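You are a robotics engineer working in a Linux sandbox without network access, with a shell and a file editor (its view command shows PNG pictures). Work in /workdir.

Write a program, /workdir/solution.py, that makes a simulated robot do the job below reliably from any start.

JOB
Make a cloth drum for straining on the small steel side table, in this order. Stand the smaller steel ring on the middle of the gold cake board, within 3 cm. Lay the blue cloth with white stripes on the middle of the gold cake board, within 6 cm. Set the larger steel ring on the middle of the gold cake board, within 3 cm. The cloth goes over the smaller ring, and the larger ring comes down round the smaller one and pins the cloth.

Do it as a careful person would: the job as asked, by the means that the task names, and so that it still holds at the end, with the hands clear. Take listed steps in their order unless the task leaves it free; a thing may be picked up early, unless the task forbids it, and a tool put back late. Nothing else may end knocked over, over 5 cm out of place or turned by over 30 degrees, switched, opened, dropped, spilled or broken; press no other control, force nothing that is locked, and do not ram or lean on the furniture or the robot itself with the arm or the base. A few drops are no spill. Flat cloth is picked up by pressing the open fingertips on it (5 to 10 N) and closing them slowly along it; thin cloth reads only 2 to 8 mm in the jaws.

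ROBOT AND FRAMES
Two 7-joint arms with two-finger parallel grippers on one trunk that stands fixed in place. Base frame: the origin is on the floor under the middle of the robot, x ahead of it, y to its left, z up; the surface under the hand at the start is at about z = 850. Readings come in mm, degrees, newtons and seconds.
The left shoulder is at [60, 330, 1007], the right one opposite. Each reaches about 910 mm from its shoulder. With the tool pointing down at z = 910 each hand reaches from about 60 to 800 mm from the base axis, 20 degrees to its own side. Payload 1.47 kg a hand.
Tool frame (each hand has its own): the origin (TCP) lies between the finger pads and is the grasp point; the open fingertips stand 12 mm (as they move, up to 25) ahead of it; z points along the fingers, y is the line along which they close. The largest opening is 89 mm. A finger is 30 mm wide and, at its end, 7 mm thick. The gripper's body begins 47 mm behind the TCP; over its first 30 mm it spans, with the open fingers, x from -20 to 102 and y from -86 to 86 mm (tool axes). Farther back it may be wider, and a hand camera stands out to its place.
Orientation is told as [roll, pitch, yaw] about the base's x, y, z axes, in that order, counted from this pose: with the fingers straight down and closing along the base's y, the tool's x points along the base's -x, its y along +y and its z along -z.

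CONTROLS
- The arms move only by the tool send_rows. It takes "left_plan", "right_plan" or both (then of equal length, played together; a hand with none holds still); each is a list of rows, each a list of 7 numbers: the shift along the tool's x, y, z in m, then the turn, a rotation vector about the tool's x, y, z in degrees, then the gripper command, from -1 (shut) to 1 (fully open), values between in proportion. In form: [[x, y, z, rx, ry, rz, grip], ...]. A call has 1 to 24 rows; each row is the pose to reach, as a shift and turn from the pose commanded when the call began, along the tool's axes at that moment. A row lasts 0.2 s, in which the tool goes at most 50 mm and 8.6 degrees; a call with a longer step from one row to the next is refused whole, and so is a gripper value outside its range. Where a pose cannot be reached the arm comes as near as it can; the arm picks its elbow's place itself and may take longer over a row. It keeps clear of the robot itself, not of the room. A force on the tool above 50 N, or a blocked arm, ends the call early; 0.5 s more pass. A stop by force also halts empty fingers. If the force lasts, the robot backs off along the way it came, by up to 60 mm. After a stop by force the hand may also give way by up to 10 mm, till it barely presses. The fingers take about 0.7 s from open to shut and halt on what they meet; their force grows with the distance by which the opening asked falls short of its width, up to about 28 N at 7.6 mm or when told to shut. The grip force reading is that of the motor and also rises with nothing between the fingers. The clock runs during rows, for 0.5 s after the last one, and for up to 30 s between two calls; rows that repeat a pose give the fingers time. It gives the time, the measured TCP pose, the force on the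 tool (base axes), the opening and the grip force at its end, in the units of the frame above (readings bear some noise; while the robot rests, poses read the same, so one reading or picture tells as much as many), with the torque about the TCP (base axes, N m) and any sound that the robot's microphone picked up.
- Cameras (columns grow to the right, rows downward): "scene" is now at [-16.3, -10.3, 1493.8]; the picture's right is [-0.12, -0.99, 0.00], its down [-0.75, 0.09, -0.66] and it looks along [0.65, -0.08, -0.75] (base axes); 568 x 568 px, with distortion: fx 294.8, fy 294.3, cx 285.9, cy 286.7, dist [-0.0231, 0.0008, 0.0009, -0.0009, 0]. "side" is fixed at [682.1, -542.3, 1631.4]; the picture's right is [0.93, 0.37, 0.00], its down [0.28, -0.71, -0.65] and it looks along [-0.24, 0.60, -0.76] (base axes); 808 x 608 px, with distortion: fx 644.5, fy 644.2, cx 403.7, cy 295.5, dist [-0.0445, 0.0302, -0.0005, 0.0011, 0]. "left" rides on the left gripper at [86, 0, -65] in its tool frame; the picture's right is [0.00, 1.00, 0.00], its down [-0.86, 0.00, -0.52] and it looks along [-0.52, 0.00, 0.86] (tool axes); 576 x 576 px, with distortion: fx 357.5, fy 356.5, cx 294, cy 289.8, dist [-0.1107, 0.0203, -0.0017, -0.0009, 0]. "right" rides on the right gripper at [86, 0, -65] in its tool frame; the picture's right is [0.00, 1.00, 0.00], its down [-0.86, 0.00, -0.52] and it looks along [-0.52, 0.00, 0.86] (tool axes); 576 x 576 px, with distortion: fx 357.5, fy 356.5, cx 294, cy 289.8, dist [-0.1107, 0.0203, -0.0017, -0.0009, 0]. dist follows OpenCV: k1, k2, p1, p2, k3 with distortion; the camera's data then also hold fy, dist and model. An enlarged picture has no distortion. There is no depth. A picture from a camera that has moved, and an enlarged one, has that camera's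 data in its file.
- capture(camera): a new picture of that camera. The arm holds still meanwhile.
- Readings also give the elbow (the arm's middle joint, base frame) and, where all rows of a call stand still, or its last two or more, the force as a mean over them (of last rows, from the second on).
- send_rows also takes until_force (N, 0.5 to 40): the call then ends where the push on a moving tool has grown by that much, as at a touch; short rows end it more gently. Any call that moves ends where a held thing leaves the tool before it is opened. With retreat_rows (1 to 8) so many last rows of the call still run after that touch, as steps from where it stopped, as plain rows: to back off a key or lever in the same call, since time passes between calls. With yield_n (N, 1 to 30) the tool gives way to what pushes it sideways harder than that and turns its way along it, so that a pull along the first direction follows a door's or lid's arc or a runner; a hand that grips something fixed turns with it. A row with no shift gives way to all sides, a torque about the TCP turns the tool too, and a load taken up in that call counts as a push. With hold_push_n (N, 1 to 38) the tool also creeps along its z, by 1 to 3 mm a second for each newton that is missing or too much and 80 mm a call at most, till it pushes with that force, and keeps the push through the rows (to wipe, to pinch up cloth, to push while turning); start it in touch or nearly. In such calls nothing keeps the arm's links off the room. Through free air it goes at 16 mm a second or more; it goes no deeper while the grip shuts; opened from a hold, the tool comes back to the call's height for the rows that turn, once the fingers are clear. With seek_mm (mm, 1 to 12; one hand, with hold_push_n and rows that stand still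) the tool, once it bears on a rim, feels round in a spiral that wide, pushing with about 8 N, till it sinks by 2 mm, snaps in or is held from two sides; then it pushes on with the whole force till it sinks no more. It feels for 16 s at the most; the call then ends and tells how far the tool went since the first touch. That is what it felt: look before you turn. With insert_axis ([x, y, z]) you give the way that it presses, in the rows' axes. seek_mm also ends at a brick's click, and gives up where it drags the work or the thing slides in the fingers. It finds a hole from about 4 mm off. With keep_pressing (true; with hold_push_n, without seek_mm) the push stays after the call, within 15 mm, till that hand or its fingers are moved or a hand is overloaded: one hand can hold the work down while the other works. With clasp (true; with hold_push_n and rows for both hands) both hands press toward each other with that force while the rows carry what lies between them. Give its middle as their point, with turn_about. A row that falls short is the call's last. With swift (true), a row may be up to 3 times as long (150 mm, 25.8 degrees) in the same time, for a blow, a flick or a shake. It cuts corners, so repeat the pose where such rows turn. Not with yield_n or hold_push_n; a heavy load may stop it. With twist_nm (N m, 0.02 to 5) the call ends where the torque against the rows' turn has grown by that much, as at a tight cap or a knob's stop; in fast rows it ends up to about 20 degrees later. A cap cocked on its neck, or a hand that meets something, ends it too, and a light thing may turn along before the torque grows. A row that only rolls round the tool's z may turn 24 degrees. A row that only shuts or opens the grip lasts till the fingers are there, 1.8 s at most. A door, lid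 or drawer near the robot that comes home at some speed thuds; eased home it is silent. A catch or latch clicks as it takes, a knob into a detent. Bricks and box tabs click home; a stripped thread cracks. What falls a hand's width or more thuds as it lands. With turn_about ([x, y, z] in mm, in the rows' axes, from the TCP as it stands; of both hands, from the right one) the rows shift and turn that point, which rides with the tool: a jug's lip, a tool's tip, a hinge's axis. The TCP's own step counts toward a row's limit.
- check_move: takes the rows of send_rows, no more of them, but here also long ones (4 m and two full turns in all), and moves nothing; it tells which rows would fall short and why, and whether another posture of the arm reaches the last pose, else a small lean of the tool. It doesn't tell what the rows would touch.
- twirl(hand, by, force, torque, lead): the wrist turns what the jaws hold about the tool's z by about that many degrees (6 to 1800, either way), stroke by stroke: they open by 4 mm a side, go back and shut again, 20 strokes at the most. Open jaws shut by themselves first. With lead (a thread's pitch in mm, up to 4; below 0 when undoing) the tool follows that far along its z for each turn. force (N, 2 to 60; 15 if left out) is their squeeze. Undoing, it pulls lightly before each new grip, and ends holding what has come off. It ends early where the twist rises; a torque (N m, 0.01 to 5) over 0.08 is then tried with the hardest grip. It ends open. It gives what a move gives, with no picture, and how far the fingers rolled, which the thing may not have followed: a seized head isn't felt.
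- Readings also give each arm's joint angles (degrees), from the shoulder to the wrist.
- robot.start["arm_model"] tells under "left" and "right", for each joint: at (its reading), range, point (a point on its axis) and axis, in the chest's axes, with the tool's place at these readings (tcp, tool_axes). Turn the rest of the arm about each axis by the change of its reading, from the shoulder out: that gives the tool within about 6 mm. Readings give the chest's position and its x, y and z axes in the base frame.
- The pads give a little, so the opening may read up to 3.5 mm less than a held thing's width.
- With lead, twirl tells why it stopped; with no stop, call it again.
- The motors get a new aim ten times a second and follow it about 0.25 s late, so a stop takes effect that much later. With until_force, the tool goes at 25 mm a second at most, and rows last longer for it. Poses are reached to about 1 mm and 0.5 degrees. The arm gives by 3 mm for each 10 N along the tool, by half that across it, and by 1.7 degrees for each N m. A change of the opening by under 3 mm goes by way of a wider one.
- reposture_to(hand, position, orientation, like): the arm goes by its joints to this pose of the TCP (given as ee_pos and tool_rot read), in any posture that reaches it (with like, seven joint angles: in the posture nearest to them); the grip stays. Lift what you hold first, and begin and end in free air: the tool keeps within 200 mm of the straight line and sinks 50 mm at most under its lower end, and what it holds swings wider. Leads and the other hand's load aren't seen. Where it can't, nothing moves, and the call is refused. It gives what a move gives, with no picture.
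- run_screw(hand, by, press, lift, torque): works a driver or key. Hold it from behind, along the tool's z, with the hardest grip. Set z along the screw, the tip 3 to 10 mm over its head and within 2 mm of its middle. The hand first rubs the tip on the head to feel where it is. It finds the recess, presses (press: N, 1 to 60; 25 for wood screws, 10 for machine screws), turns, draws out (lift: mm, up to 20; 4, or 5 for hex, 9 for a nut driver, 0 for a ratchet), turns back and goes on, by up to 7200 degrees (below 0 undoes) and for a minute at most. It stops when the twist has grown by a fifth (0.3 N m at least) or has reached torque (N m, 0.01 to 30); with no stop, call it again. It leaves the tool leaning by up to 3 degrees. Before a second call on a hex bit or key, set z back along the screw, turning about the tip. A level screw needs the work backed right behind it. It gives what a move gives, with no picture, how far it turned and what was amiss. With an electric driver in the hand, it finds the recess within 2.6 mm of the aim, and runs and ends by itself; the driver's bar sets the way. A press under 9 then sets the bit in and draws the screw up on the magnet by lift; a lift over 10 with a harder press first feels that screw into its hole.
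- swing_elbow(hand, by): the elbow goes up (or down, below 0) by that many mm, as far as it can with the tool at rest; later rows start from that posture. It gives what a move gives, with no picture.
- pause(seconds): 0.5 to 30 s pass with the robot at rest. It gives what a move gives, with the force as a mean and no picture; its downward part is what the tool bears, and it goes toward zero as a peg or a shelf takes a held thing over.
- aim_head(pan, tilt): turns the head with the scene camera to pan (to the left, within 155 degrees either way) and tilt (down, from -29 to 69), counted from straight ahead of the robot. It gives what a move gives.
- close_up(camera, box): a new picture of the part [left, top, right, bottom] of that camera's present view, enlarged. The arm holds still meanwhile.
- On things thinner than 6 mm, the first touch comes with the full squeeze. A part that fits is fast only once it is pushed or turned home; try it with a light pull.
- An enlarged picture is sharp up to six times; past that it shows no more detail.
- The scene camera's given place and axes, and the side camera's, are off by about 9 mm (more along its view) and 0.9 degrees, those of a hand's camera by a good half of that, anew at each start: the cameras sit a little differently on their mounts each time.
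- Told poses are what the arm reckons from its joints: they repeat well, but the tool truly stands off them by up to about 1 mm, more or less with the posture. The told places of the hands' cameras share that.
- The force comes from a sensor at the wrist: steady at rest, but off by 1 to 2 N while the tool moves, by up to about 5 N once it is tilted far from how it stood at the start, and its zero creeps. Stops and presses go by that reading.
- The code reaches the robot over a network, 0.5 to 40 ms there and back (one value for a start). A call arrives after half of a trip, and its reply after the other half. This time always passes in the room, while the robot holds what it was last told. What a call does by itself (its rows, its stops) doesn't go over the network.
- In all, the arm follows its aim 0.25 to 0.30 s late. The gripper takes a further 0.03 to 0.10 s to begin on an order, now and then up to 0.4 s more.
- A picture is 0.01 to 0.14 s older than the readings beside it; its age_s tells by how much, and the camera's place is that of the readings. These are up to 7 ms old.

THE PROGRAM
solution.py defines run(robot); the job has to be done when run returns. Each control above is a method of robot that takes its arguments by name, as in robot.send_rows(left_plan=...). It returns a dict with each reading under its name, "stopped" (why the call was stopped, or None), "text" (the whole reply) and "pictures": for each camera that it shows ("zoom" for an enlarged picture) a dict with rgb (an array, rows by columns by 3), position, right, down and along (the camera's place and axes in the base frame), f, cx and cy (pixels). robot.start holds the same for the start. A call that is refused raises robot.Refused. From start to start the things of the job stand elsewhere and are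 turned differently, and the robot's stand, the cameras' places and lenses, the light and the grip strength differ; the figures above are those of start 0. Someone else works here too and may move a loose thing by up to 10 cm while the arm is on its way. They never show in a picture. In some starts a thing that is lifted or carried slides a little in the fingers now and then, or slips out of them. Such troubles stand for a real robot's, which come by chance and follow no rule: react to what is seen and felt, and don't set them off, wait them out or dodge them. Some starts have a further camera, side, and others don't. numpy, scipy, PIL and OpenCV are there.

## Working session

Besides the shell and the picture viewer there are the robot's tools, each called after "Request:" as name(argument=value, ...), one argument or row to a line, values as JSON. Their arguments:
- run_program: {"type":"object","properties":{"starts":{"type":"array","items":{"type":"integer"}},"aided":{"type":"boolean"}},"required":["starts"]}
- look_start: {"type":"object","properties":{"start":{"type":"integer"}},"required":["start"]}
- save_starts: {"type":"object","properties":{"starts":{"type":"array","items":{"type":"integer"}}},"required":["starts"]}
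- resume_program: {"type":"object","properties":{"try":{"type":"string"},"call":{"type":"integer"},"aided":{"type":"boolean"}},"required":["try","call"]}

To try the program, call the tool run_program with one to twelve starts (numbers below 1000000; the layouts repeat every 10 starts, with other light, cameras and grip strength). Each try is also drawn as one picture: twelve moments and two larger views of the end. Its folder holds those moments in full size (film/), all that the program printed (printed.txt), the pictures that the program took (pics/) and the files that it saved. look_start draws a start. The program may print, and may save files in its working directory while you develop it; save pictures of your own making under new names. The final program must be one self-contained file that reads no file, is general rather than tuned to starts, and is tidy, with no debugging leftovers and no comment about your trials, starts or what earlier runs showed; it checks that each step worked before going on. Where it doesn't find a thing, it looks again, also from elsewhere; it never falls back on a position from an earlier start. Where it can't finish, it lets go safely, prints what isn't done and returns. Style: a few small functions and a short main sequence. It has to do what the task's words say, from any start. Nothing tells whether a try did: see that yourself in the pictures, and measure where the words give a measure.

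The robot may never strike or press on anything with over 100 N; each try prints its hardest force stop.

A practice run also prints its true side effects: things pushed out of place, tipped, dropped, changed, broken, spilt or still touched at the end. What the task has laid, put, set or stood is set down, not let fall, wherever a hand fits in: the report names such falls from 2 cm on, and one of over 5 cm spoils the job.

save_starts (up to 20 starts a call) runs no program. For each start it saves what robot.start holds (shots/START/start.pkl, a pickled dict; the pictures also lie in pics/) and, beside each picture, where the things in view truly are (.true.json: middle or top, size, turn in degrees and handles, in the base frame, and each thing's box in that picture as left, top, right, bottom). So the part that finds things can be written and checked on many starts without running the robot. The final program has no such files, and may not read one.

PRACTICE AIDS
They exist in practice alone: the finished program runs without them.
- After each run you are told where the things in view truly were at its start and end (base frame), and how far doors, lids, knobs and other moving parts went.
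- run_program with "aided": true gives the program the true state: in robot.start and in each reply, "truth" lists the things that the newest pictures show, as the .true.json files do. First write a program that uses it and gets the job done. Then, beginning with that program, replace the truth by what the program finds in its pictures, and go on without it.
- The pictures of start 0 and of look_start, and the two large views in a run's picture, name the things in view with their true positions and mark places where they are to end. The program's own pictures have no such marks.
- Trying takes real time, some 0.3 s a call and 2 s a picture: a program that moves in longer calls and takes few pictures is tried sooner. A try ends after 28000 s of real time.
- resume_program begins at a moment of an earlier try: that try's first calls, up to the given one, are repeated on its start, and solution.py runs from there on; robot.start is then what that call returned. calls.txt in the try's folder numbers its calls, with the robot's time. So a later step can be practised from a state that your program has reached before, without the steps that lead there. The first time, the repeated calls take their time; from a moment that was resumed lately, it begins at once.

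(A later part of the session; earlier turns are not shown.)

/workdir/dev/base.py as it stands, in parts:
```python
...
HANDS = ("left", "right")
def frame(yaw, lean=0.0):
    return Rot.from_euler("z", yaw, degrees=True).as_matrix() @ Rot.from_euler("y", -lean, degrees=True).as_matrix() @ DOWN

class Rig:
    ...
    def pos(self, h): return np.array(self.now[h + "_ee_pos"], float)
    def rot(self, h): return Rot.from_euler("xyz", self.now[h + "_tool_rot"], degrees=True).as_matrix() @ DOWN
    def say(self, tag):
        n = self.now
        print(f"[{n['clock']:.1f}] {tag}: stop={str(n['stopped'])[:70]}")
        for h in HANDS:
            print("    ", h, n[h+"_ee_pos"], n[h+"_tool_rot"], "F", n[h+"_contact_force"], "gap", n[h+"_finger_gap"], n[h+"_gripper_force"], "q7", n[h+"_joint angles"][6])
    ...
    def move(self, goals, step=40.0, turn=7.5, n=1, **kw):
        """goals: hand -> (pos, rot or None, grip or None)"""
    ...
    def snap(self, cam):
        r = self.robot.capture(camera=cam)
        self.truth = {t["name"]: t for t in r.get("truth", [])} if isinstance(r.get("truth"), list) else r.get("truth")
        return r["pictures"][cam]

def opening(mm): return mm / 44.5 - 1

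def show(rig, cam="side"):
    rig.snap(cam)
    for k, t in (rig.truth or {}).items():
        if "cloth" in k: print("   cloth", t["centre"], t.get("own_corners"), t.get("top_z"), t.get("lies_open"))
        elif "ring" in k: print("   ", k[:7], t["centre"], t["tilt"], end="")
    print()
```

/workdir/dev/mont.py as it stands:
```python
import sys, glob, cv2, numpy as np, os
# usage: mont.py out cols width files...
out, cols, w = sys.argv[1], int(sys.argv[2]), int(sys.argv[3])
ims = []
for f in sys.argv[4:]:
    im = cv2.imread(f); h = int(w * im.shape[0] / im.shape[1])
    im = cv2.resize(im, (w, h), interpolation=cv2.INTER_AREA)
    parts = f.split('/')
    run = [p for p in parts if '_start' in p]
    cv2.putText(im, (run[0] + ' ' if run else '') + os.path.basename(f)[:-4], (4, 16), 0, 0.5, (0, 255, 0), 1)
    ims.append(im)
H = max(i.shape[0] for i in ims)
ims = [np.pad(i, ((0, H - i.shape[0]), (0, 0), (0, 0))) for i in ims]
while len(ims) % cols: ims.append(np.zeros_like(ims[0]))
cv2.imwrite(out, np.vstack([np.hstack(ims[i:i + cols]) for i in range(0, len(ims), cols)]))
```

Request:
resume_program(
  try="runs/002_start0",
  call=13,
  aided=true,
)

```text
start 0: the program ran to its end; ended at 58 s after 27 calls; force stops 0; side effects: none; picture: runs/003_start0/film.png
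truly, at the start (base frame, mm): second smallest mousse ring middle [680.0, 130.0, 875.0], turned -90.0 degrees; gold cake board face top [465.0, 131.0, 853.0], turned 16.0 degrees; dish cloth middle [451.0, -176.0, 851.0], its own corners [[290.0, -23.0, 851.0], [298.0, -326.0, 851.0], [602.0, -323.0, 851.0], [594.0, -21.0, 851.0]], 100% lying open; largest mousse ring middle [757.0, -65.0, 875.0], turned 106.0 degrees; gold cake board middle [465.0, 131.0, 851.0], turned 16.0 degrees
truly, at the end (base frame, mm): second smallest mousse ring middle [464.0, 132.0, 878.0], turned -89.0 degrees; gold cake board face top [465.0, 131.0, 853.0], turned 16.0 degrees; dish cloth middle [484.0, 129.0, 873.0], its own corners [[340.0, 260.0, 851.0], [337.0, 13.0, 851.0], [595.0, -19.0, 851.0], [581.0, 277.0, 851.0]], 74% lying open; largest mousse ring middle [757.0, -65.0, 875.0], turned 106.0 degrees; gold cake board middle [465.0, 131.0, 851.0], turned 16.0 degrees
 -65.0, 875.0] 0
[47.5] -50 1060: stop=None
     left [415.1, 259.9, 1060.0] [-0.1, 0.0, 90.0] F [-0.6, 0.5, -0.5] gap 6.4 13.1 q7 -51.8
     right [415.4, 1.8, 1060.4] [-0.1, 0.1, -89.9] F [-0.1, -0.2, 0.0] gap 7.6 15.6 q7 -47.1
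    second  [464.0, 132.0, 878.0] 0   cloth [398.0, 129.0, 944.0] [[327.0, 287.0, 851.0], [322.0, -16.0, 851.0], [417.0, -21.0, 1025.0], [422.0, 281.0, 1026.0]] 1054.0 0.32
    largest [757.0, -65.0, 875.0] 0
[49.7] 30 990: stop=None
     left [494.8, 260.2, 990.6] [0.0, 0.0, 90.0] F [-0.2, 0.5, -0.2] gap 6.4 13.5 q7 -60.2
     right [495.1, 1.8, 990.6] [-0.2, 0.1, -89.9] F [0.1, 0.4, -0.3] gap 7.6 15.5 q7 -52.6
    second  [464.0, 132.0, 878.0] 0   cloth [433.0, 130.0, 905.0] [[330.0, 287.0, 851.0], [326.0, -16.0, 851.0], [496.0, -21.0, 956.0], [501.0, 281.0, 956.0]] 985.0 0.57
    largest [757.0, -65.0, 875.0] 0
[52.2] 85 930: stop=None
     left [549.9, 260.3, 929.6] [-0.1, 0.0, 90.0] F [-0.6, 0.1, -0.5] gap 6.4 13.6 q7 -61.5
     right [549.4, 2.1, 929.3] [-0.1, 0.1, -89.9] F [0.1, 0.0, -0.2] gap 7.6 15.4 q7 -55.7
    second  [464.0, 132.0, 878.0] 0   cloth [458.0, 131.0, 886.0] [[330.0, 286.0, 851.0], [326.0, -11.0, 851.0], [550.0, -21.0, 895.0], [557.0, 281.0, 895.0]] 924.0 0.74
    largest [757.0, -65.0, 875.0] 0
[53.8] 105 890: stop=None
     left [570.3, 259.9, 889.4] [0.0, 0.0, 90.0] F [-0.2, 0.7, -0.3] gap 6.4 13.7 q7 -58.3
     right [570.8, 1.9, 890.2] [-0.1, 0.1, -89.9] F [0.0, -0.3, 0.0] gap 7.6 15.3 q7 -57.8
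    second  [464.0, 132.0, 878.0] 0   cloth [483.0, 130.0, 876.0] [[340.0, 260.0, 851.0], [337.0, 13.0, 851.0], [574.0, -20.0, 855.0], [577.0, 280.0, 855.0]] 908.0 0.7
    largest [757.0, -65.0, 875.0] 0
[55.6] open: stop=None
     left [570.2, 259.7, 889.3] [0.0, 0.0, 90.0] F [-0.2, 0.7, -0.4] gap 39.6 0.1 q7 -58.3
     right [570.8, 1.9, 890.1] [-0.1, 0.1, -89.9] F [0.0, -0.2, -0.1] gap 39.6 0.1 q7 -57.8
    second  [464.0, 132.0, 878.0] 0   cloth [484.0, 129.0, 873.0] [[340.0, 260.0, 851.0], [337.0, 13.0, 851.0], [595.0, -19.0, 851.0], [581.0, 277.0, 851.0]] 908.0 0.74
    largest [757.0, -65.0, 875.0] 0
[57.5] up: stop=None
     left [569.9, 260.6, 1008.8] [0.0, 0.0, 90.0] F [-0.2, 0.7, -0.7] gap 39.6 0.0 q7 -64.3
     right [570.6, 1.6, 1009.8] [-0.1, 0.1, -89.9] F [0.3, -0.2, -0.1] gap 39.6 0.1 q7 -57.5
    second  [464.0, 132.0, 878.0] 0   cloth [484.0, 129.0, 873.0] [[340.0, 260.0, 851.0], [337.0, 13.0, 851.0], [595.0, -19.0, 851.0], [581.0, 277.0, 851.0]] 908.0 0.74
    largest [757.0, -65.0, 875.0] 0
```

```bash
cd /workdir; head -42 runs/003_start0/printed.txt | cut -c1-200; ls runs/003_start0/pics/*side.png; python3 dev/mont.py view/m.png 4 480 $(ls runs/003_start0/pics/*side.png | tail -12)
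```

```text
[18.1] above: stop=None
     left [559.7, -42.8, 958.4] [0.2, -0.1, 90.0] F [-0.6, 0.6, -0.4] gap 54.8 0.1 q7 -64.3
     right [567.5, -300.9, 959.6] [-0.3, -0.1, -90.0] F [-0.1, -0.1, -0.6] gap 54.8 0.0 q7 -90.4
[19.2] near: stop=None
     left [558.7, -42.3, 884.9] [0.1, 0.0, 90.0] F [-0.3, 0.5, -0.7] gap 54.8 0.1 q7 -65.6
     right [567.1, -300.5, 885.0] [-0.2, 0.0, -89.9] F [-0.2, -0.2, 0.0] gap 54.8 0.1 q7 -92.7
[21.6] touch: stop=stopped in row 9 (left hand): the force on the tool changed by as much
     left [559.7, -43.8, 873.7] [0.1, 0.0, 90.0] F [-0.7, 0.5, 1.1] gap 54.8 0.1 q7 -66.5
     right [567.2, -300.4, 885.4] [-0.1, 0.0, -89.9] F [-0.2, 0.0, -0.4] gap 54.8 0.0 q7 -92.7
[24.0] touch: stop=stopped in row 9 (right hand): the force on the tool changed by as muc
     left [558.6, -43.4, 873.9] [0.1, 0.0, 90.0] F [0.1, 0.4, 0.3] gap 54.8 0.4 q7 -66.5
     right [568.1, -300.3, 873.9] [-0.1, -0.1, -89.9] F [-0.4, -0.1, 1.3] gap 54.8 0.6 q7 -93.2
    second  [464.0, 132.0, 878.0] 0   cloth [452.0, -176.0, 851.0] [[290.0, -24.0, 851.0], [300.0, -326.0, 851.0], [603.0, -323.0, 851.0], [594.0, -21.0, 851.0]] 853.0 1.0
    largest [757.0, -65.0, 875.0] 0
[35.0] pinch: stop=None
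     left [559.9, -44.1, 876.5] [-0.3, 0.2, 90.0] F [-1.1, 0.6, 5.9] gap 6.4 13.6 q7 -66.2
     right [568.2, -300.5, 876.7] [0.0, 0.2, -89.9] F [1.0, 0.3, 6.1] gap 7.6 15.2 q7 -93.3
    second  [464.0, 132.0, 878.0] 0   cloth [470.0, -176.0, 852.0] [[315.0, -23.0, 851.0], [324.0, -326.0, 851.0], [580.0, -323.0, 851.0], [571.0, -22.0, 851.0]] 873.0 0.88
    largest [757.0, -65.0, 875.0] 0
[37.2] lift: stop=None
     left [558.2, -42.6, 924.7] [0.0, 0.0, 90.0] F [-0.1, 0.1, -0.6] gap 6.4 13.3 q7 -64.7
     right [565.9, -301.3, 925.5] [-0.2, -0.2, -90.0] F [-0.4, 0.6, -0.2] gap 7.6 15.4 q7 -90.7
    second  [464.0, 132.0, 878.0] 0   cloth [476.0, -177.0, 867.0] [[325.0, -25.0, 851.0], [336.0, -328.0, 851.0], [569.0, -324.0, 891.0], [565.0, -22.0, 890.0]] 919.0 0.79
    largest [757.0, -65.0, 875.0] 0
[40.2] hang: stop=None
     left [409.2, -43.0, 1159.3] [-0.1, 0.0, 90.0] F [-0.1, -0.5, -0.8] gap 6.4 13.3 q7 -47.8
     right [417.0, -302.6, 1158.5] [-0.1, -0.2, -90.0] F [-0.1, 0.8, -0.7] gap 7.6 15.5 q7 -77.4
    second  [464.0, 132.0, 878.0] 0   cloth [406.0, -175.0, 1036.0] [[392.0, -18.0, 886.0], [404.0, -320.0, 885.0], [421.0, -324.0, 1124.0], [416.0, -22.0, 1125.0]] 1153.0 0.11
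    largest [757.0, -65.0, 875.0] 0
[43.4] -160 1165: stop=None
     left [305.2, 260.6, 1165.1] [-0.1, 0.1, 90.0] F [-0.5, 0.1, 0.0] gap 6.4 13.3 q7 -44.6
     right [304.1, 2.0, 1167.8] [0.0, 0.0, -89.9] F [-0.3, 0.0, 0.6] gap 7.6 14.9 q7 -37.7
    second  [464.0, 132.0, 878.0] 0   cloth [299.0, 128.0, 1044.0] [[291.0, 282.0, 891.0], [289.0, -19.0, 895.0], [306.0, -20.0, 1133.0], [312.0, 281.0, 1130.0]] 1161.0 0.08
    largest [757.0, -65.0, 875.0] 0
[44.7] -130 1120: stop=None
     left [335.0, 259.7, 1120.5] [0.0, -0.1, 90.0] F [-0.3, 0.4, -0.8] gap 6.4 13.5 q7 -45.9
     right [334.9, 1.7, 1118.8] [-0.2, 0.1, -89.9] F [0.0, -0.1, 0.0] gap 7.6 15.0 q7 -40.8
    second  [464.0, 132.0, 878.0] 0   cloth [336.0, 129.0, 997.0] [[330.0, 286.0, 851.0], [327.0, -14.0, 851.0], [337.0, -21.0, 1084.0], [341.0, 281.0, 1086.0]] 1115.0 0.07
    largest [757.0, -65.0, 875.0] 0
[47.5] -50 1060: stop=None
     left [415.1, 259.9, 1060.0] [-0.1, 0.0, 90.0] F [-0.6, 0.5, -0.5] gap 6.4 13.1 q7 -51.8
     right [415.4, 1.8, 1060.4] [-0.1, 0.1, -89.9] F [-0.1, -0.2, 0.0] gap 7.6 15.6 q7 -47.1
runs/003_start0/pics/023_side.png
runs/003_start0/pics/026_side.png
runs/003_start0/pics/028_side.png
runs/003_start0/pics/031_side.png
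runs/003_start0/pics/033_side.png
runs/003_start0/pics/035_side.png
runs/003_start0/pics/038_side.png
runs/003_start0/pics/040_side.png
runs/003_start0/pics/042_side.png
runs/003_start0/pics/045_side.png
runs/003_start0/pics/047_side.png
runs/003_start0/pics/049_side.png
```

View /workdir/view/m.png

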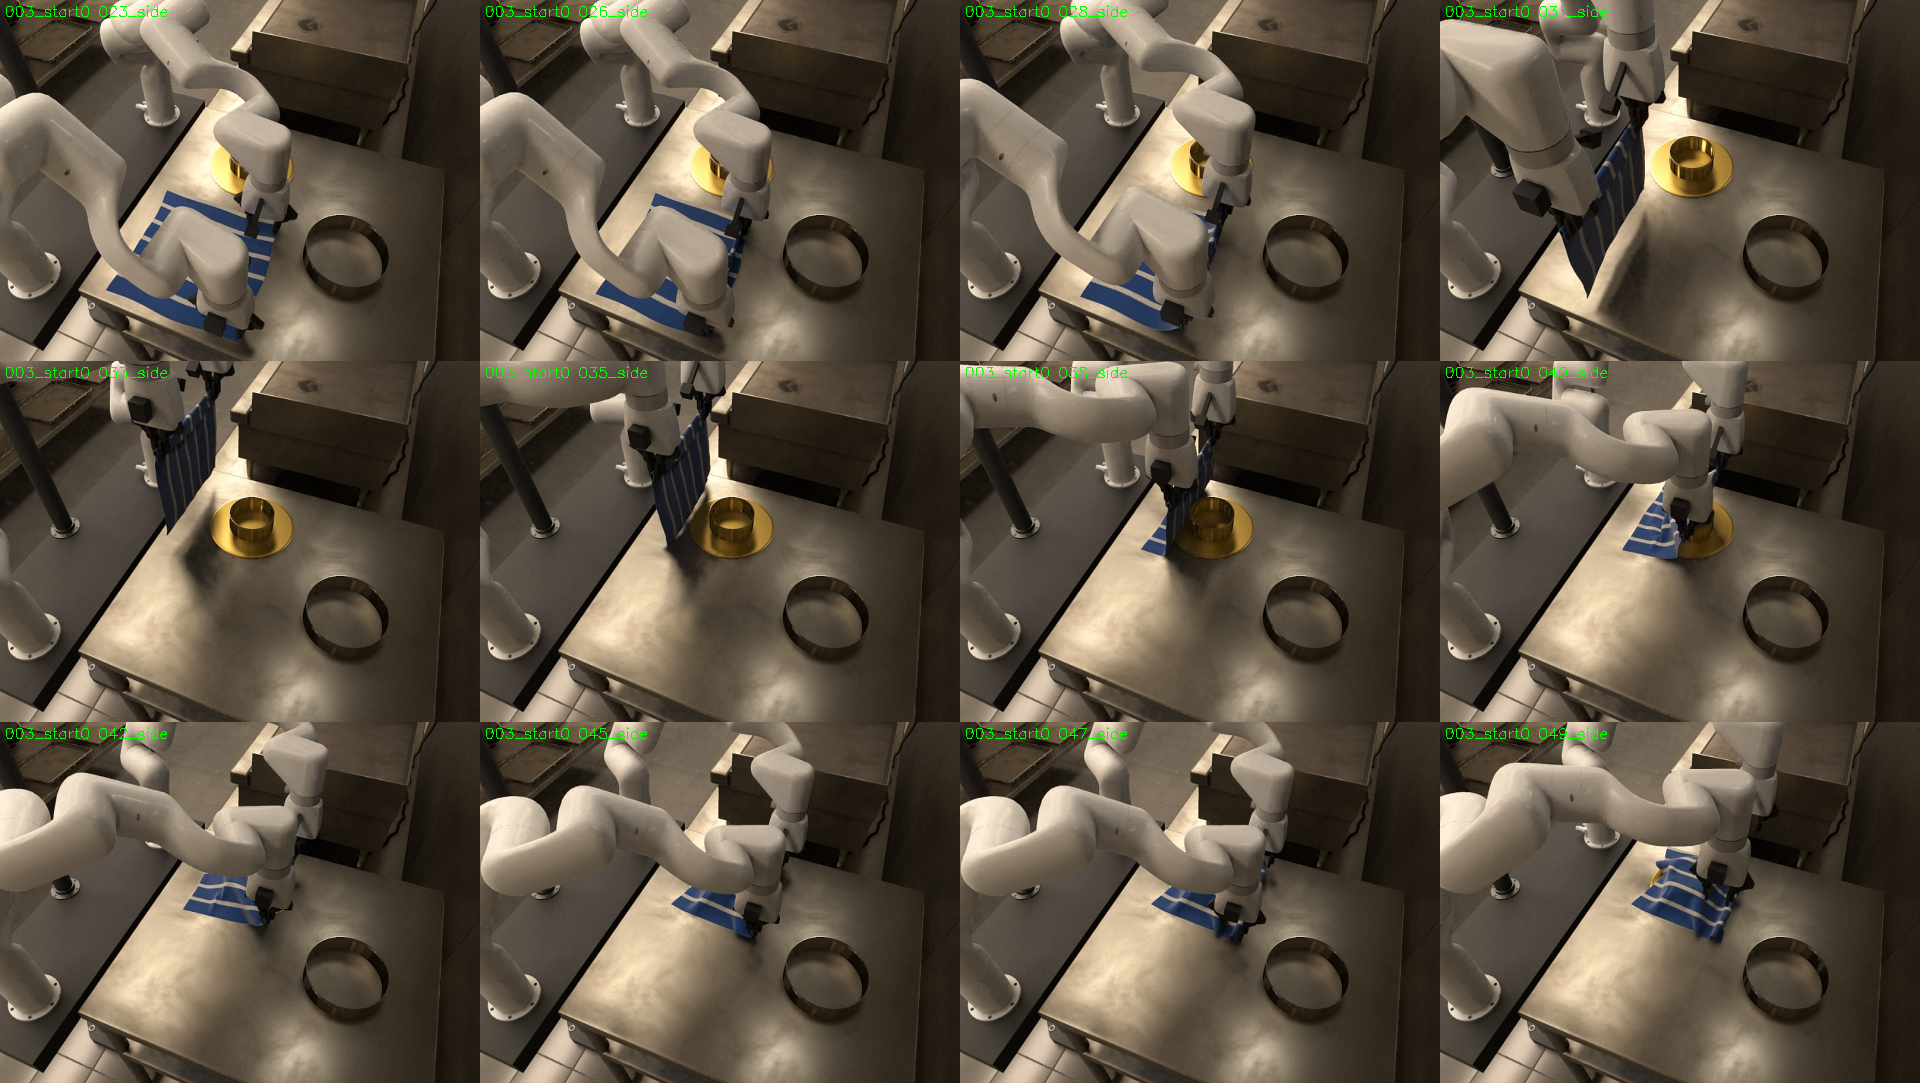

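```bash
cd /workdir/dev; tail -3 ../runs/003_start0/calls.txt; cat > e3.py <<'EOF'
def run(robot):
    rig = Rig(robot)
    board = np.array([465, 131, 853.]); big = np.array([757, -65, 875.])
    rig.move({"left": ([430, 131, 1100], frame(20, -15), 1), "right": ([570, -200, 1050], frame(-70), opening(50))}); rig.say("look")
    show(rig); rig.snap("left")
    rig.move({"left": ([330, 330, 1120], frame(40), 1)})
    yaw = -70
    d = np.array([np.cos(np.radians(yaw + 90)), np.sin(np.radians(yaw + 90)), 0])
    g = big - 88 * d
    rig.move({"right": ([g[0], g[1], 960], frame(yaw), opening(50))}); rig.say("above")
    rig.snap("right")
    rig.move({"right": ([g[0], g[1], 898], None, None)}, step=20)
    rig.move({"right": (None, None, -1)}, n=3); rig.say("shut")
    rig.move({"right": ([g[0], g[1], 980], None, None)}, step=20); rig.say("lift")
    show(rig); rig.snap("right")
    g = board - 88 * d
    rig.move({"right": ([g[0], g[1], 980], frame(yaw), None)}, step=25); rig.say("carry")
    show(rig); rig.snap("right")
    for z in (940, 925, 915, 908, 903, 898):
        rig.move({"right": ([g[0], g[1], z], frame(yaw), None)}, step=4, until_force=8); rig.say("lower"); print(rig.now["right_ft_torque"])
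        if z in (925, 908): show(rig)
        if rig.now["stopped"]: break
    show(rig)
    rig.move({"right": (None, None, opening(22))}, n=2); rig.say("open")
    rig.move({"right": ([g[0], g[1], 1000], frame(yaw), None)}, step=20); rig.say("up")
    rig.move({"right": ([400, -200, 1050], frame(-60), 1)})
    rig.move({"left": ([430, 131, 1050], frame(20, -15), 1)})
    show(rig); rig.snap("left"); rig.snap("scene")
EOF
cat base.py e3.py > ../solution.py
```

```text
38 55.6 s capture
39 57.5 s send_rows
40 57.5 s capture
```

Request:
resume_program(
  try="runs/003_start0",
  call=40,
  aided=true,
)

```text
start 0: the program ran to its end; ended at 89 s after 30 calls; force stops 0; side effects: none; picture: runs/004_start0/film.png
truly, at the start (base frame, mm): second smallest mousse ring middle [680.0, 130.0, 875.0], turned -90.0 degrees; gold cake board face top [465.0, 131.0, 853.0], turned 16.0 degrees; dish cloth middle [451.0, -176.0, 851.0], its own corners [[290.0, -23.0, 851.0], [298.0, -326.0, 851.0], [602.0, -323.0, 851.0], [594.0, -21.0, 851.0]], 100% lying open; largest mousse ring middle [757.0, -65.0, 875.0], turned 106.0 degrees; gold cake board middle [465.0, 131.0, 851.0], turned 16.0 degrees
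truly, at the end (base frame, mm): dish cloth middle [481.0, 131.0, 869.0], its own corners [[350.0, 256.0, 851.0], [344.0, 26.0, 851.0], [585.0, -17.0, 851.0], [583.0, 276.0, 851.0]], 65% lying open; largest mousse ring middle [464.0, 131.0, 880.0], turned 105.0 degrees; gold cake board middle [465.0, 131.0, 851.0], turned 16.0 degrees
truly, parts that move: griddle dial turns from 0 (shut) to 260 (open) degrees: 0 at the start, 0 to 0 on the way, 0 at the end
q7 -95.9
     right [382.4, 100.6, 938.6] [0.2, -0.1, -70.2] F [0.1, -0.3, -2.7] gap 5.6 26.6 q7 -54.7
[-0.01, 0.21, 0.01]
[78.0] lower: stop=None
     left [330.3, 328.4, 1118.9] [-0.2, 0.2, 40.1] F [0.2, 0.5, -0.3] gap 88.8 0.0 q7 -95.9
     right [382.5, 101.0, 926.0] [0.2, -0.1, -70.2] F [0.0, 0.1, -1.9] gap 5.6 27.2 q7 -54.5
[-0.08, 0.17, 0.0]
    second  [464.0, 132.0, 878.0] 0   cloth [484.0, 129.0, 872.0] [[341.0, 260.0, 851.0], [338.0, 15.0, 851.0], [592.0, -19.0, 851.0], [577.0, 277.0, 852.0]] 908.0 0.72
    largest [464.0, 129.0, 903.0] 0
[79.2] lower: stop=None
     left [330.3, 328.5, 1118.9] [-0.2, 0.2, 40.1] F [0.2, 0.6, -0.4] gap 88.8 0.0 q7 -95.9
     right [382.4, 100.8, 915.4] [-0.2, 0.3, -69.7] F [0.0, 0.0, -2.0] gap 5.6 27.3 q7 -55.4
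[-0.06, 0.18, 0.0]
[80.1] lower: stop=None
     left [330.3, 328.4, 1118.9] [-0.2, 0.2, 40.1] F [0.4, 0.6, -0.3] gap 88.8 0.0 q7 -95.9
     right [381.9, 101.1, 907.7] [0.0, -0.2, -70.1] F [0.4, -0.1, -2.2] gap 5.6 26.9 q7 -55.1
[-0.04, 0.2, 0.01]
    second  [464.0, 132.0, 878.0] 0   cloth [481.0, 130.0, 869.0] [[349.0, 259.0, 851.0], [342.0, 22.0, 851.0], [590.0, -17.0, 851.0], [583.0, 277.0, 851.0]] 910.0 0.68
    largest [464.0, 129.0, 884.0] 1
[81.1] lower: stop=None
     left [330.3, 328.4, 1118.9] [-0.2, 0.2, 40.1] F [0.3, 0.7, -0.5] gap 88.8 0.0 q7 -95.9
     right [382.8, 101.1, 903.5] [0.2, -0.1, -70.1] F [0.2, -0.1, -1.4] gap 5.6 27.3 q7 -55.1
[0.05, 0.03, 0.0]
[82.0] lower: stop=None
     left [330.2, 328.4, 1119.0] [-0.2, 0.2, 40.1] F [0.3, 0.5, -0.7] gap 88.8 0.0 q7 -95.9
     right [382.6, 101.9, 901.3] [0.3, 0.2, -69.7] F [-0.8, -0.9, 4.0] gap 5.6 27.1 q7 -55.6
[0.06, -0.1, -0.02]
    second  [464.0, 132.0, 878.0] 0   cloth [481.0, 131.0, 869.0] [[350.0, 256.0, 851.0], [344.0, 26.0, 851.0], [586.0, -17.0, 851.0], [583.0, 276.0, 851.0]] 909.0 0.65
    largest [464.0, 131.0, 880.0] 1
[83.6] open: stop=None
     left [330.2, 328.4, 1118.9] [-0.2, 0.2, 40.1] F [0.2, 0.4, -0.7] gap 88.8 0.1 q7 -95.9
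     right [382.4, 101.8, 901.1] [0.2, 0.1, -69.7] F [0.1, -0.4, -0.2] gap 22.0 0.0 q7 -55.6
[85.1] up: stop=None
     left [330.2, 328.4, 1118.9] [-0.2, 0.2, 40.1] F [0.1, 0.2, -0.5] gap 88.8 0.0 q7 -95.9
     right [383.0, 100.2, 996.6] [-0.3, 0.0, -70.1] F [-0.1, 0.0, -0.4] gap 22.0 0.0 q7 -55.9
    second  [464.0, 132.0, 878.0] 0   cloth [481.0, 131.0, 869.0] [[350.0, 256.0, 851.0], [344.0, 26.0, 851.0], [585.0, -17.0, 851.0], [583.0, 276.0, 851.0]] 909.0 0.65
    largest [464.0, 131.0, 880.0] 0
```

```bash
cd /workdir; ls runs/004_start0/pics/*.png | tail -16 | xargs -n1 basename | tr '\n' ' '; python3 dev/mont.py view/m.png 3 576 $(ls runs/004_start0/pics/*{left,right,scene}.png | sort | tail -6)
```

```text
050_side.png 053_side.png 054_left.png 057_right.png 062_side.png 063_right.png 066_side.png 067_right.png 070_side.png 074_side.png 077_side.png 083_side.png 084_left.png 085_scene.png 
```

View /workdir/view/m.png

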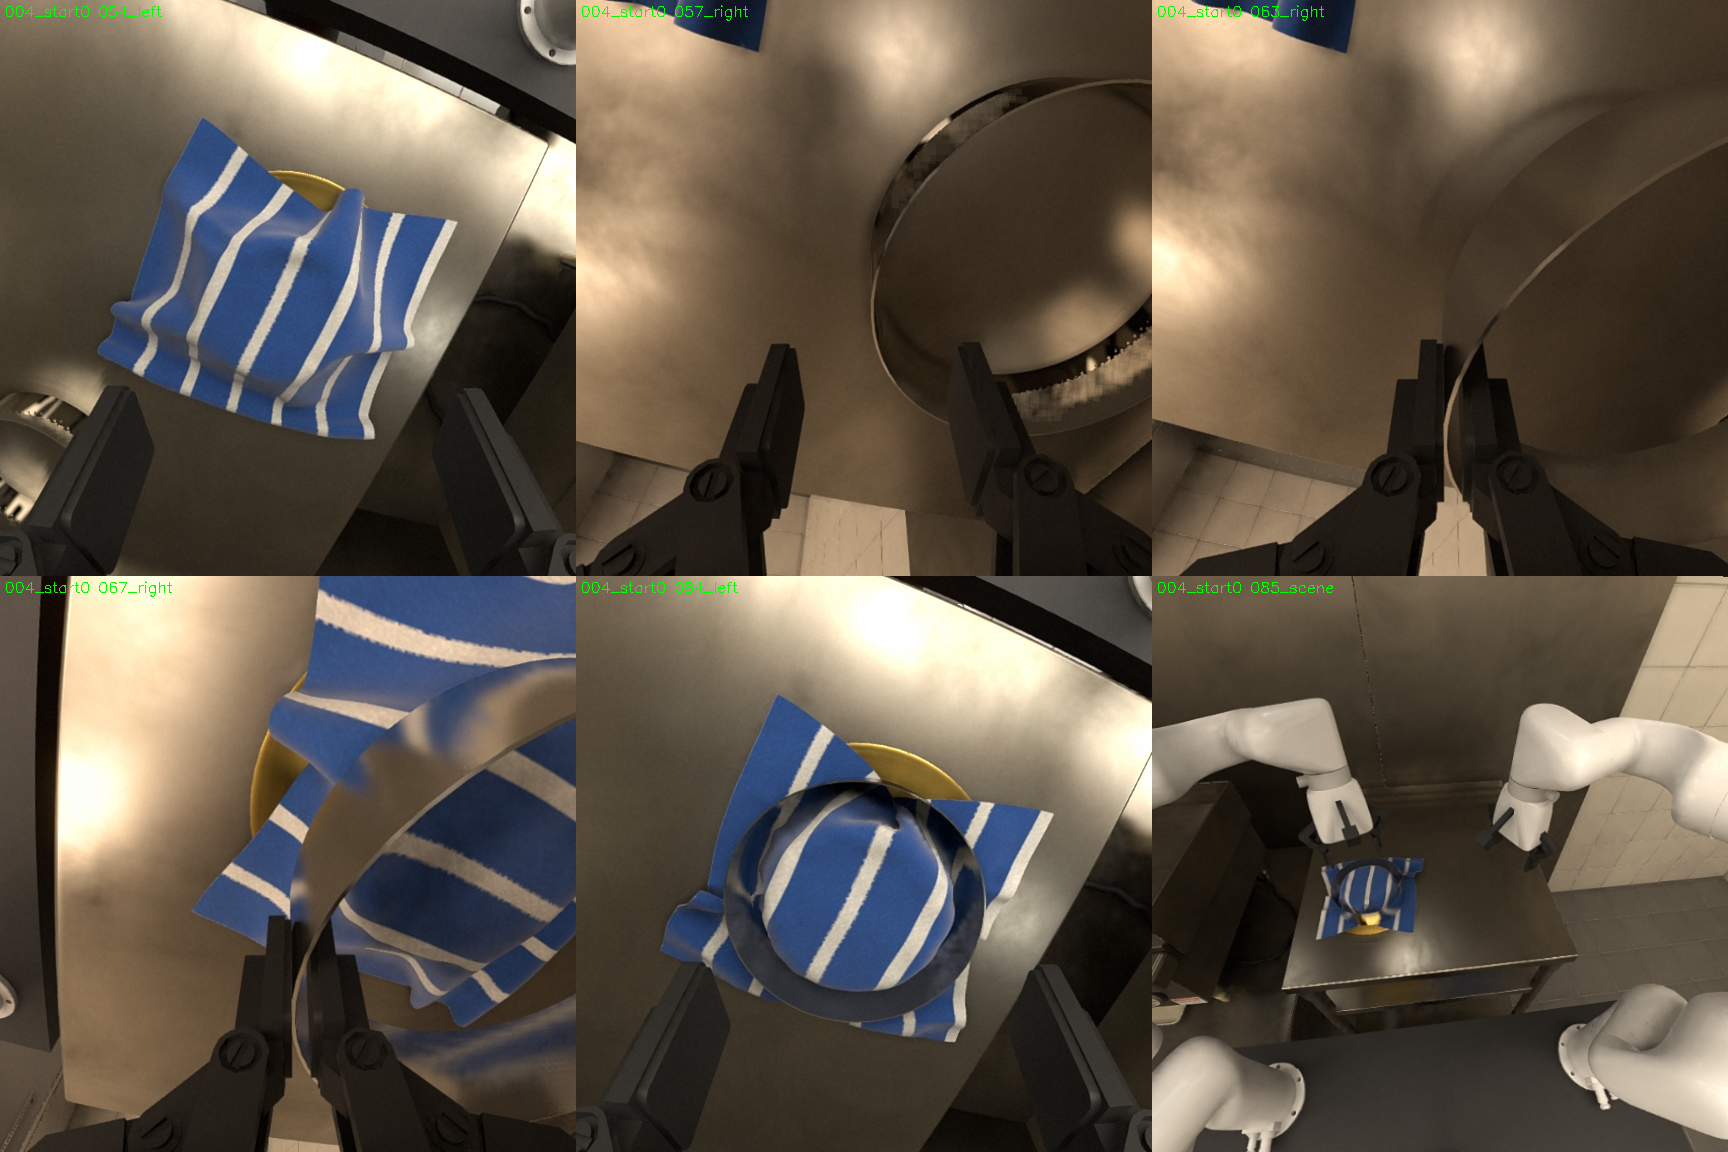

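```bash
cd /workdir/dev; cat > vis.py <<'EOF'
def project(pic, points):
    """Pixel places of base-frame points (..., 3); points behind the camera land far outside."""
    rel = (np.asarray(points, float) - pic["position"]) @ np.array([pic["right"], pic["down"], pic["along"]]).T
    depth = np.maximum(rel[..., 2], 1e-3)
    x, y = rel[..., 0] / depth, rel[..., 1] / depth
    k1, k2, p1, p2, k3 = pic.get("dist", [0] * 5)
    r2 = np.minimum(x * x + y * y, 4.0)
    k = 1 + r2 * (k1 + r2 * (k2 + r2 * k3))
    u = x * k + 2 * p1 * x * y + p2 * (r2 + 2 * x * x)
    v = y * k + p1 * (r2 + 2 * y * y) + 2 * p2 * x * y
    return np.stack([pic["f"] * u + pic["cx"], pic.get("fy", pic["f"]) * v + pic["cy"]], -1)
EOF
cat > t1.py <<'EOF'
import numpy as np, cv2, pickle
exec(open('vis.py').read())
ims=[]
for i,cam in ((0,'side'),(3,'side'),(2,'scene'),(6,'side')):
    s=pickle.load(open(f'../shots/{i}/start.pkl','rb')); p=s['pictures'][cam]; im=p['rgb'].copy()
    def line(a,b,c):
        pts=project(p,np.linspace(a,b,20)).astype(np.int32); cv2.polylines(im,[pts],False,c,1)
    for a,b in (((230,-350,850),(930,-350,850)),((230,350,850),(930,350,850)),((230,-350,850),(230,350,850)),((930,-350,850),(930,350,850))): line(a,b,(0,255,0))
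    for z in (800,900,1000): line((300,500,z),(930,500,z),(255,0,0))
    line((300,500,800),(300,500,1000),(255,0,0))
    ims.append(cv2.resize(im,(int(im.shape[1]*560/im.shape[0]),560)))
g=np.zeros((1120,1490,3),np.uint8)
for k,im in enumerate(ims): g[k//2*560:k//2*560+560,k%2*745:k%2*745+im.shape[1]]=im
cv2.imwrite('../view/m.png',g[:,:,::-1])
EOF
python3 t1.py
```

```text
(no output)
```

View /workdir/view/m.png

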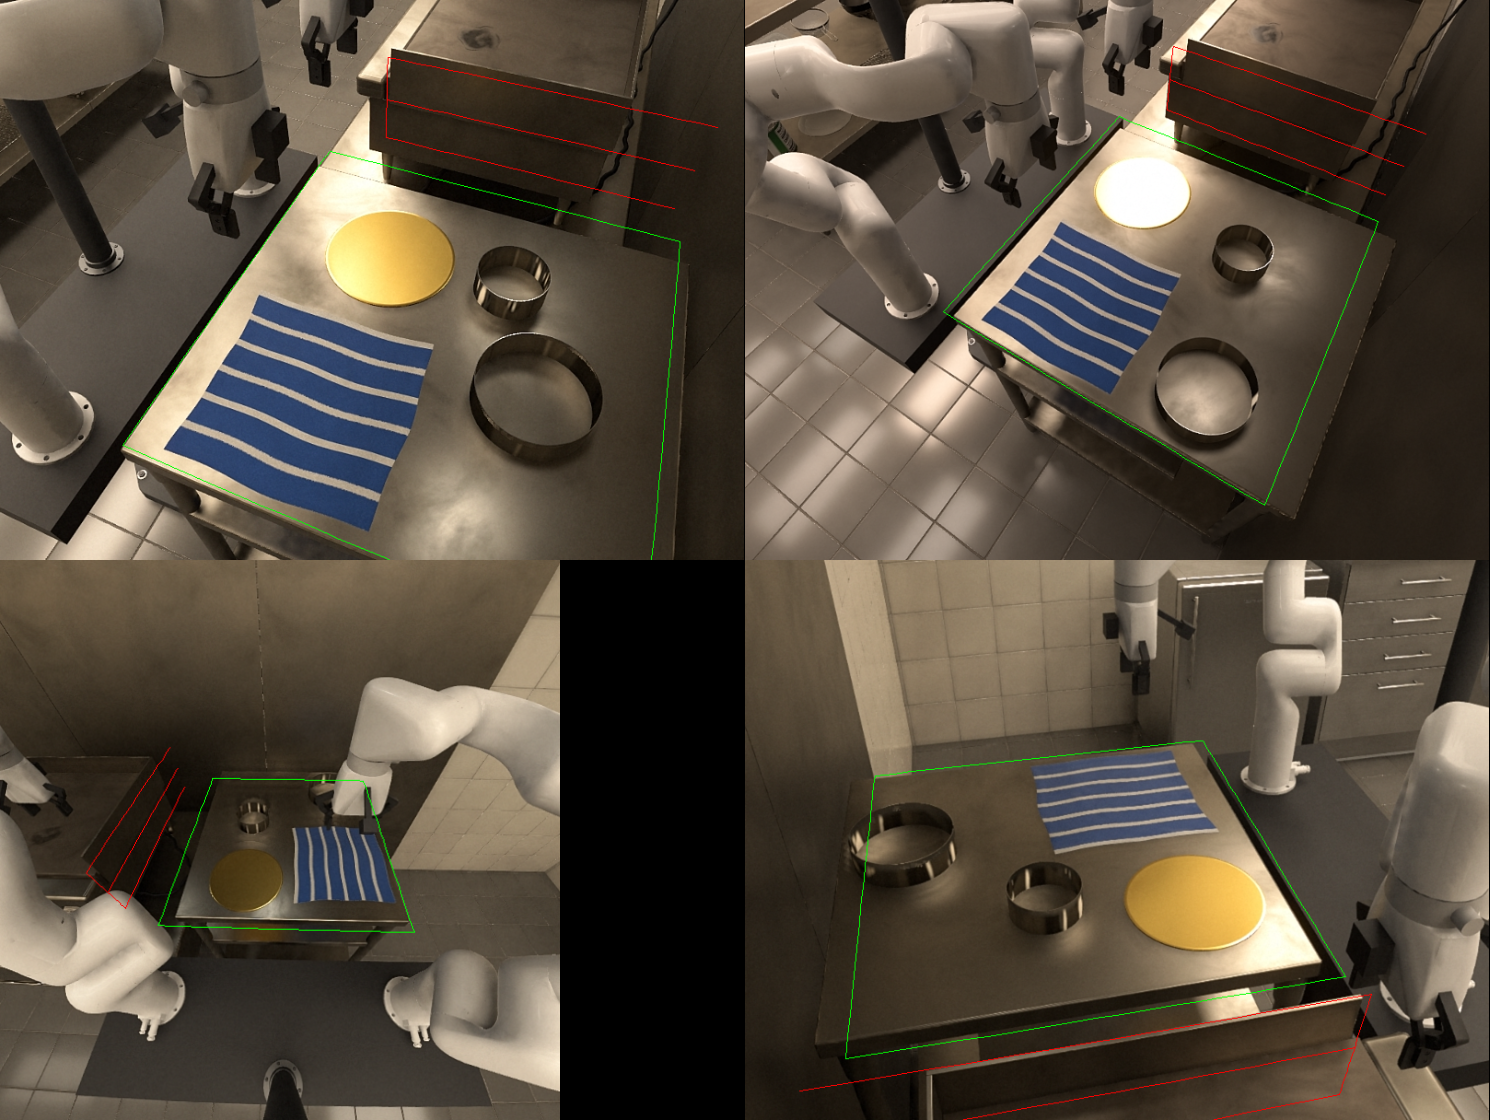

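```bash
cd /workdir/dev; cat > spy.py <<'EOF'


# ---- development wrapper ----
import pickle as _pk, time as _time
class _Spy:
    def __init__(self, robot):
        self._r, self.start, self.Refused = robot, robot.start, robot.Refused
        self.T, self.log, self.n = {}, [], 0
        self._see("start", robot.start)
    def _see(self, name, out, kw=None):
        for t in out.get("truth") or []:
            key = {"second smallest mousse ring": "small", "largest mousse ring": "large", "dish cloth": "cloth", "gold cake board": "board"}.get(t["name"])
            if key:
                old = self.T.get(key)
                if old and np.linalg.norm(np.subtract(old["centre"], t["centre"])) > 4:
                    print(f"      ~{self.n} {name}: {key} {old['centre']} -> {t['centre']} {t.get('tilt', t.get('lies_open'))}")
                self.T[key] = t
        for cam, pic in (out.get("pictures") or {}).items():
            p = dict(pic); p["rgb"] = cv2.imencode(".png", pic["rgb"], [cv2.IMWRITE_PNG_COMPRESSION, 1])[1]
            self.log.append(dict(n=self.n, cam=cam, src=(kw or {}).get("camera"), tag=getattr(self, "tag", ""), pic=p, truth=dict(self.T)))
    def __getattr__(self, name):
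        f = getattr(self._r, name)
        def call(*a, **kw):
            out = f(*a, **kw); self.n += 1
            self._see(name, out, kw)
            return out
        return call
_run = run
def run(robot):
    global SPY
    SPY = _Spy(robot)
    try: _run(SPY)
    finally: _pk.dump(SPY.log, open("log.pkl", "wb"))
EOF
cat > e4.py <<'EOF'
SH = {"left": np.array([60, 330, 1007.]), "right": np.array([60, -330, 1007.])}
SIDE = {"left": 1, "right": -1}
def pose_at(h, p, extra=0):
    d = np.array(p) - SH[h]; az = np.degrees(np.arctan2(d[1], d[0])); R = np.hypot(*d[:2])
    for lean in range(0, 46):
        s, c = np.sin(np.radians(lean)), np.cos(np.radians(lean))
        if np.hypot(R - 247 * s - 76 * c, d[2] + 247 * c - 76 * s) < 630: break
    axis = np.array([np.sin(np.radians(az)), -np.cos(np.radians(az)), 0])
    return Rot.from_rotvec(axis * lean, degrees=True).as_matrix() @ frame(az + 90 * SIDE[h])
def zoom(robot, pic, x0, x1, y0, y1):
    px = project(pic, [[x, y, z] for x in (x0, x1) for y in (y0, y1) for z in (850, 900)])
    box = [*np.maximum(px.min(0), 0).astype(int).tolist(), *np.minimum(px.max(0), 567).astype(int).tolist()]
    z = robot.close_up(camera="scene", box=box)["pictures"]["zoom"]
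    print(box, z["rgb"].shape, z["f"], list(z))
def run(robot):
    rig = Rig(robot)
    rig.move({h: ([*rig.pos(h)[:2], max(1140, rig.pos(h)[2])], None, 1) for h in HANDS})
    for h in HANDS:
        rig.now = robot.reposture_to(hand=h, position=[330, 300 * SIDE[h], 1130], orientation=[0, 0, 90 * SIDE[h]], like=[20, -35, -15, 120, -10, 90, -90])
    rig.say("ready")
    rig.now = robot.aim_head(pan=0, tilt=47); print(list(rig.now["pictures"]))
    robot.tag = "survey"
    pic = rig.snap("scene")
    zoom(robot, pic, 200, 1000, -420, 350)
    zoom(robot, pic, 500, 1000, -400, 300)
    T = robot.T
    b = T["board"]["centre"]; robot.tag = "board"
    rig.move({"left": ([b[0], b[1], 1060], pose_at("left", [b[0], b[1], 1060]), 1)}, step=48); rig.snap("left")
    for h, k, r in (("left", "small", 60), ("right", "large", 90)):
        c = np.array(T[k]["centre"]); u = c - SH[h]; u[2] = 0; u /= np.linalg.norm(u)
        robot.tag = k
        for z in (1020, 970):
            g = c - r * u; g[2] = z
            rig.move({h: (g, pose_at(h, g), opening(60))}, step=48); rig.snap(h); print(k, g.round(), rig.pos(h), rig.now[h + "_tool_rot"], rig.now["stopped"])
        if h == "left": rig.move({h: ([330, 300 * SIDE[h], 1130], frame(90 * SIDE[h]), 1)}, step=48)
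    c = np.array(T["cloth"]["corners"]); robot.tag = "cloth"
    goals = {"left": c[1] + [-35, -22, 140], "right": c[0] + [-35, 22, 140]}
    rig.move({h: (g, frame(90 * SIDE[h]), opening(55)) for h, g in goals.items()}, step=48); rig.say("cloth")
    rig.snap("left"); rig.snap("right")
EOF
cat base.py vis.py e4.py spy.py > ../solution.py
```

```text
(no output)
```

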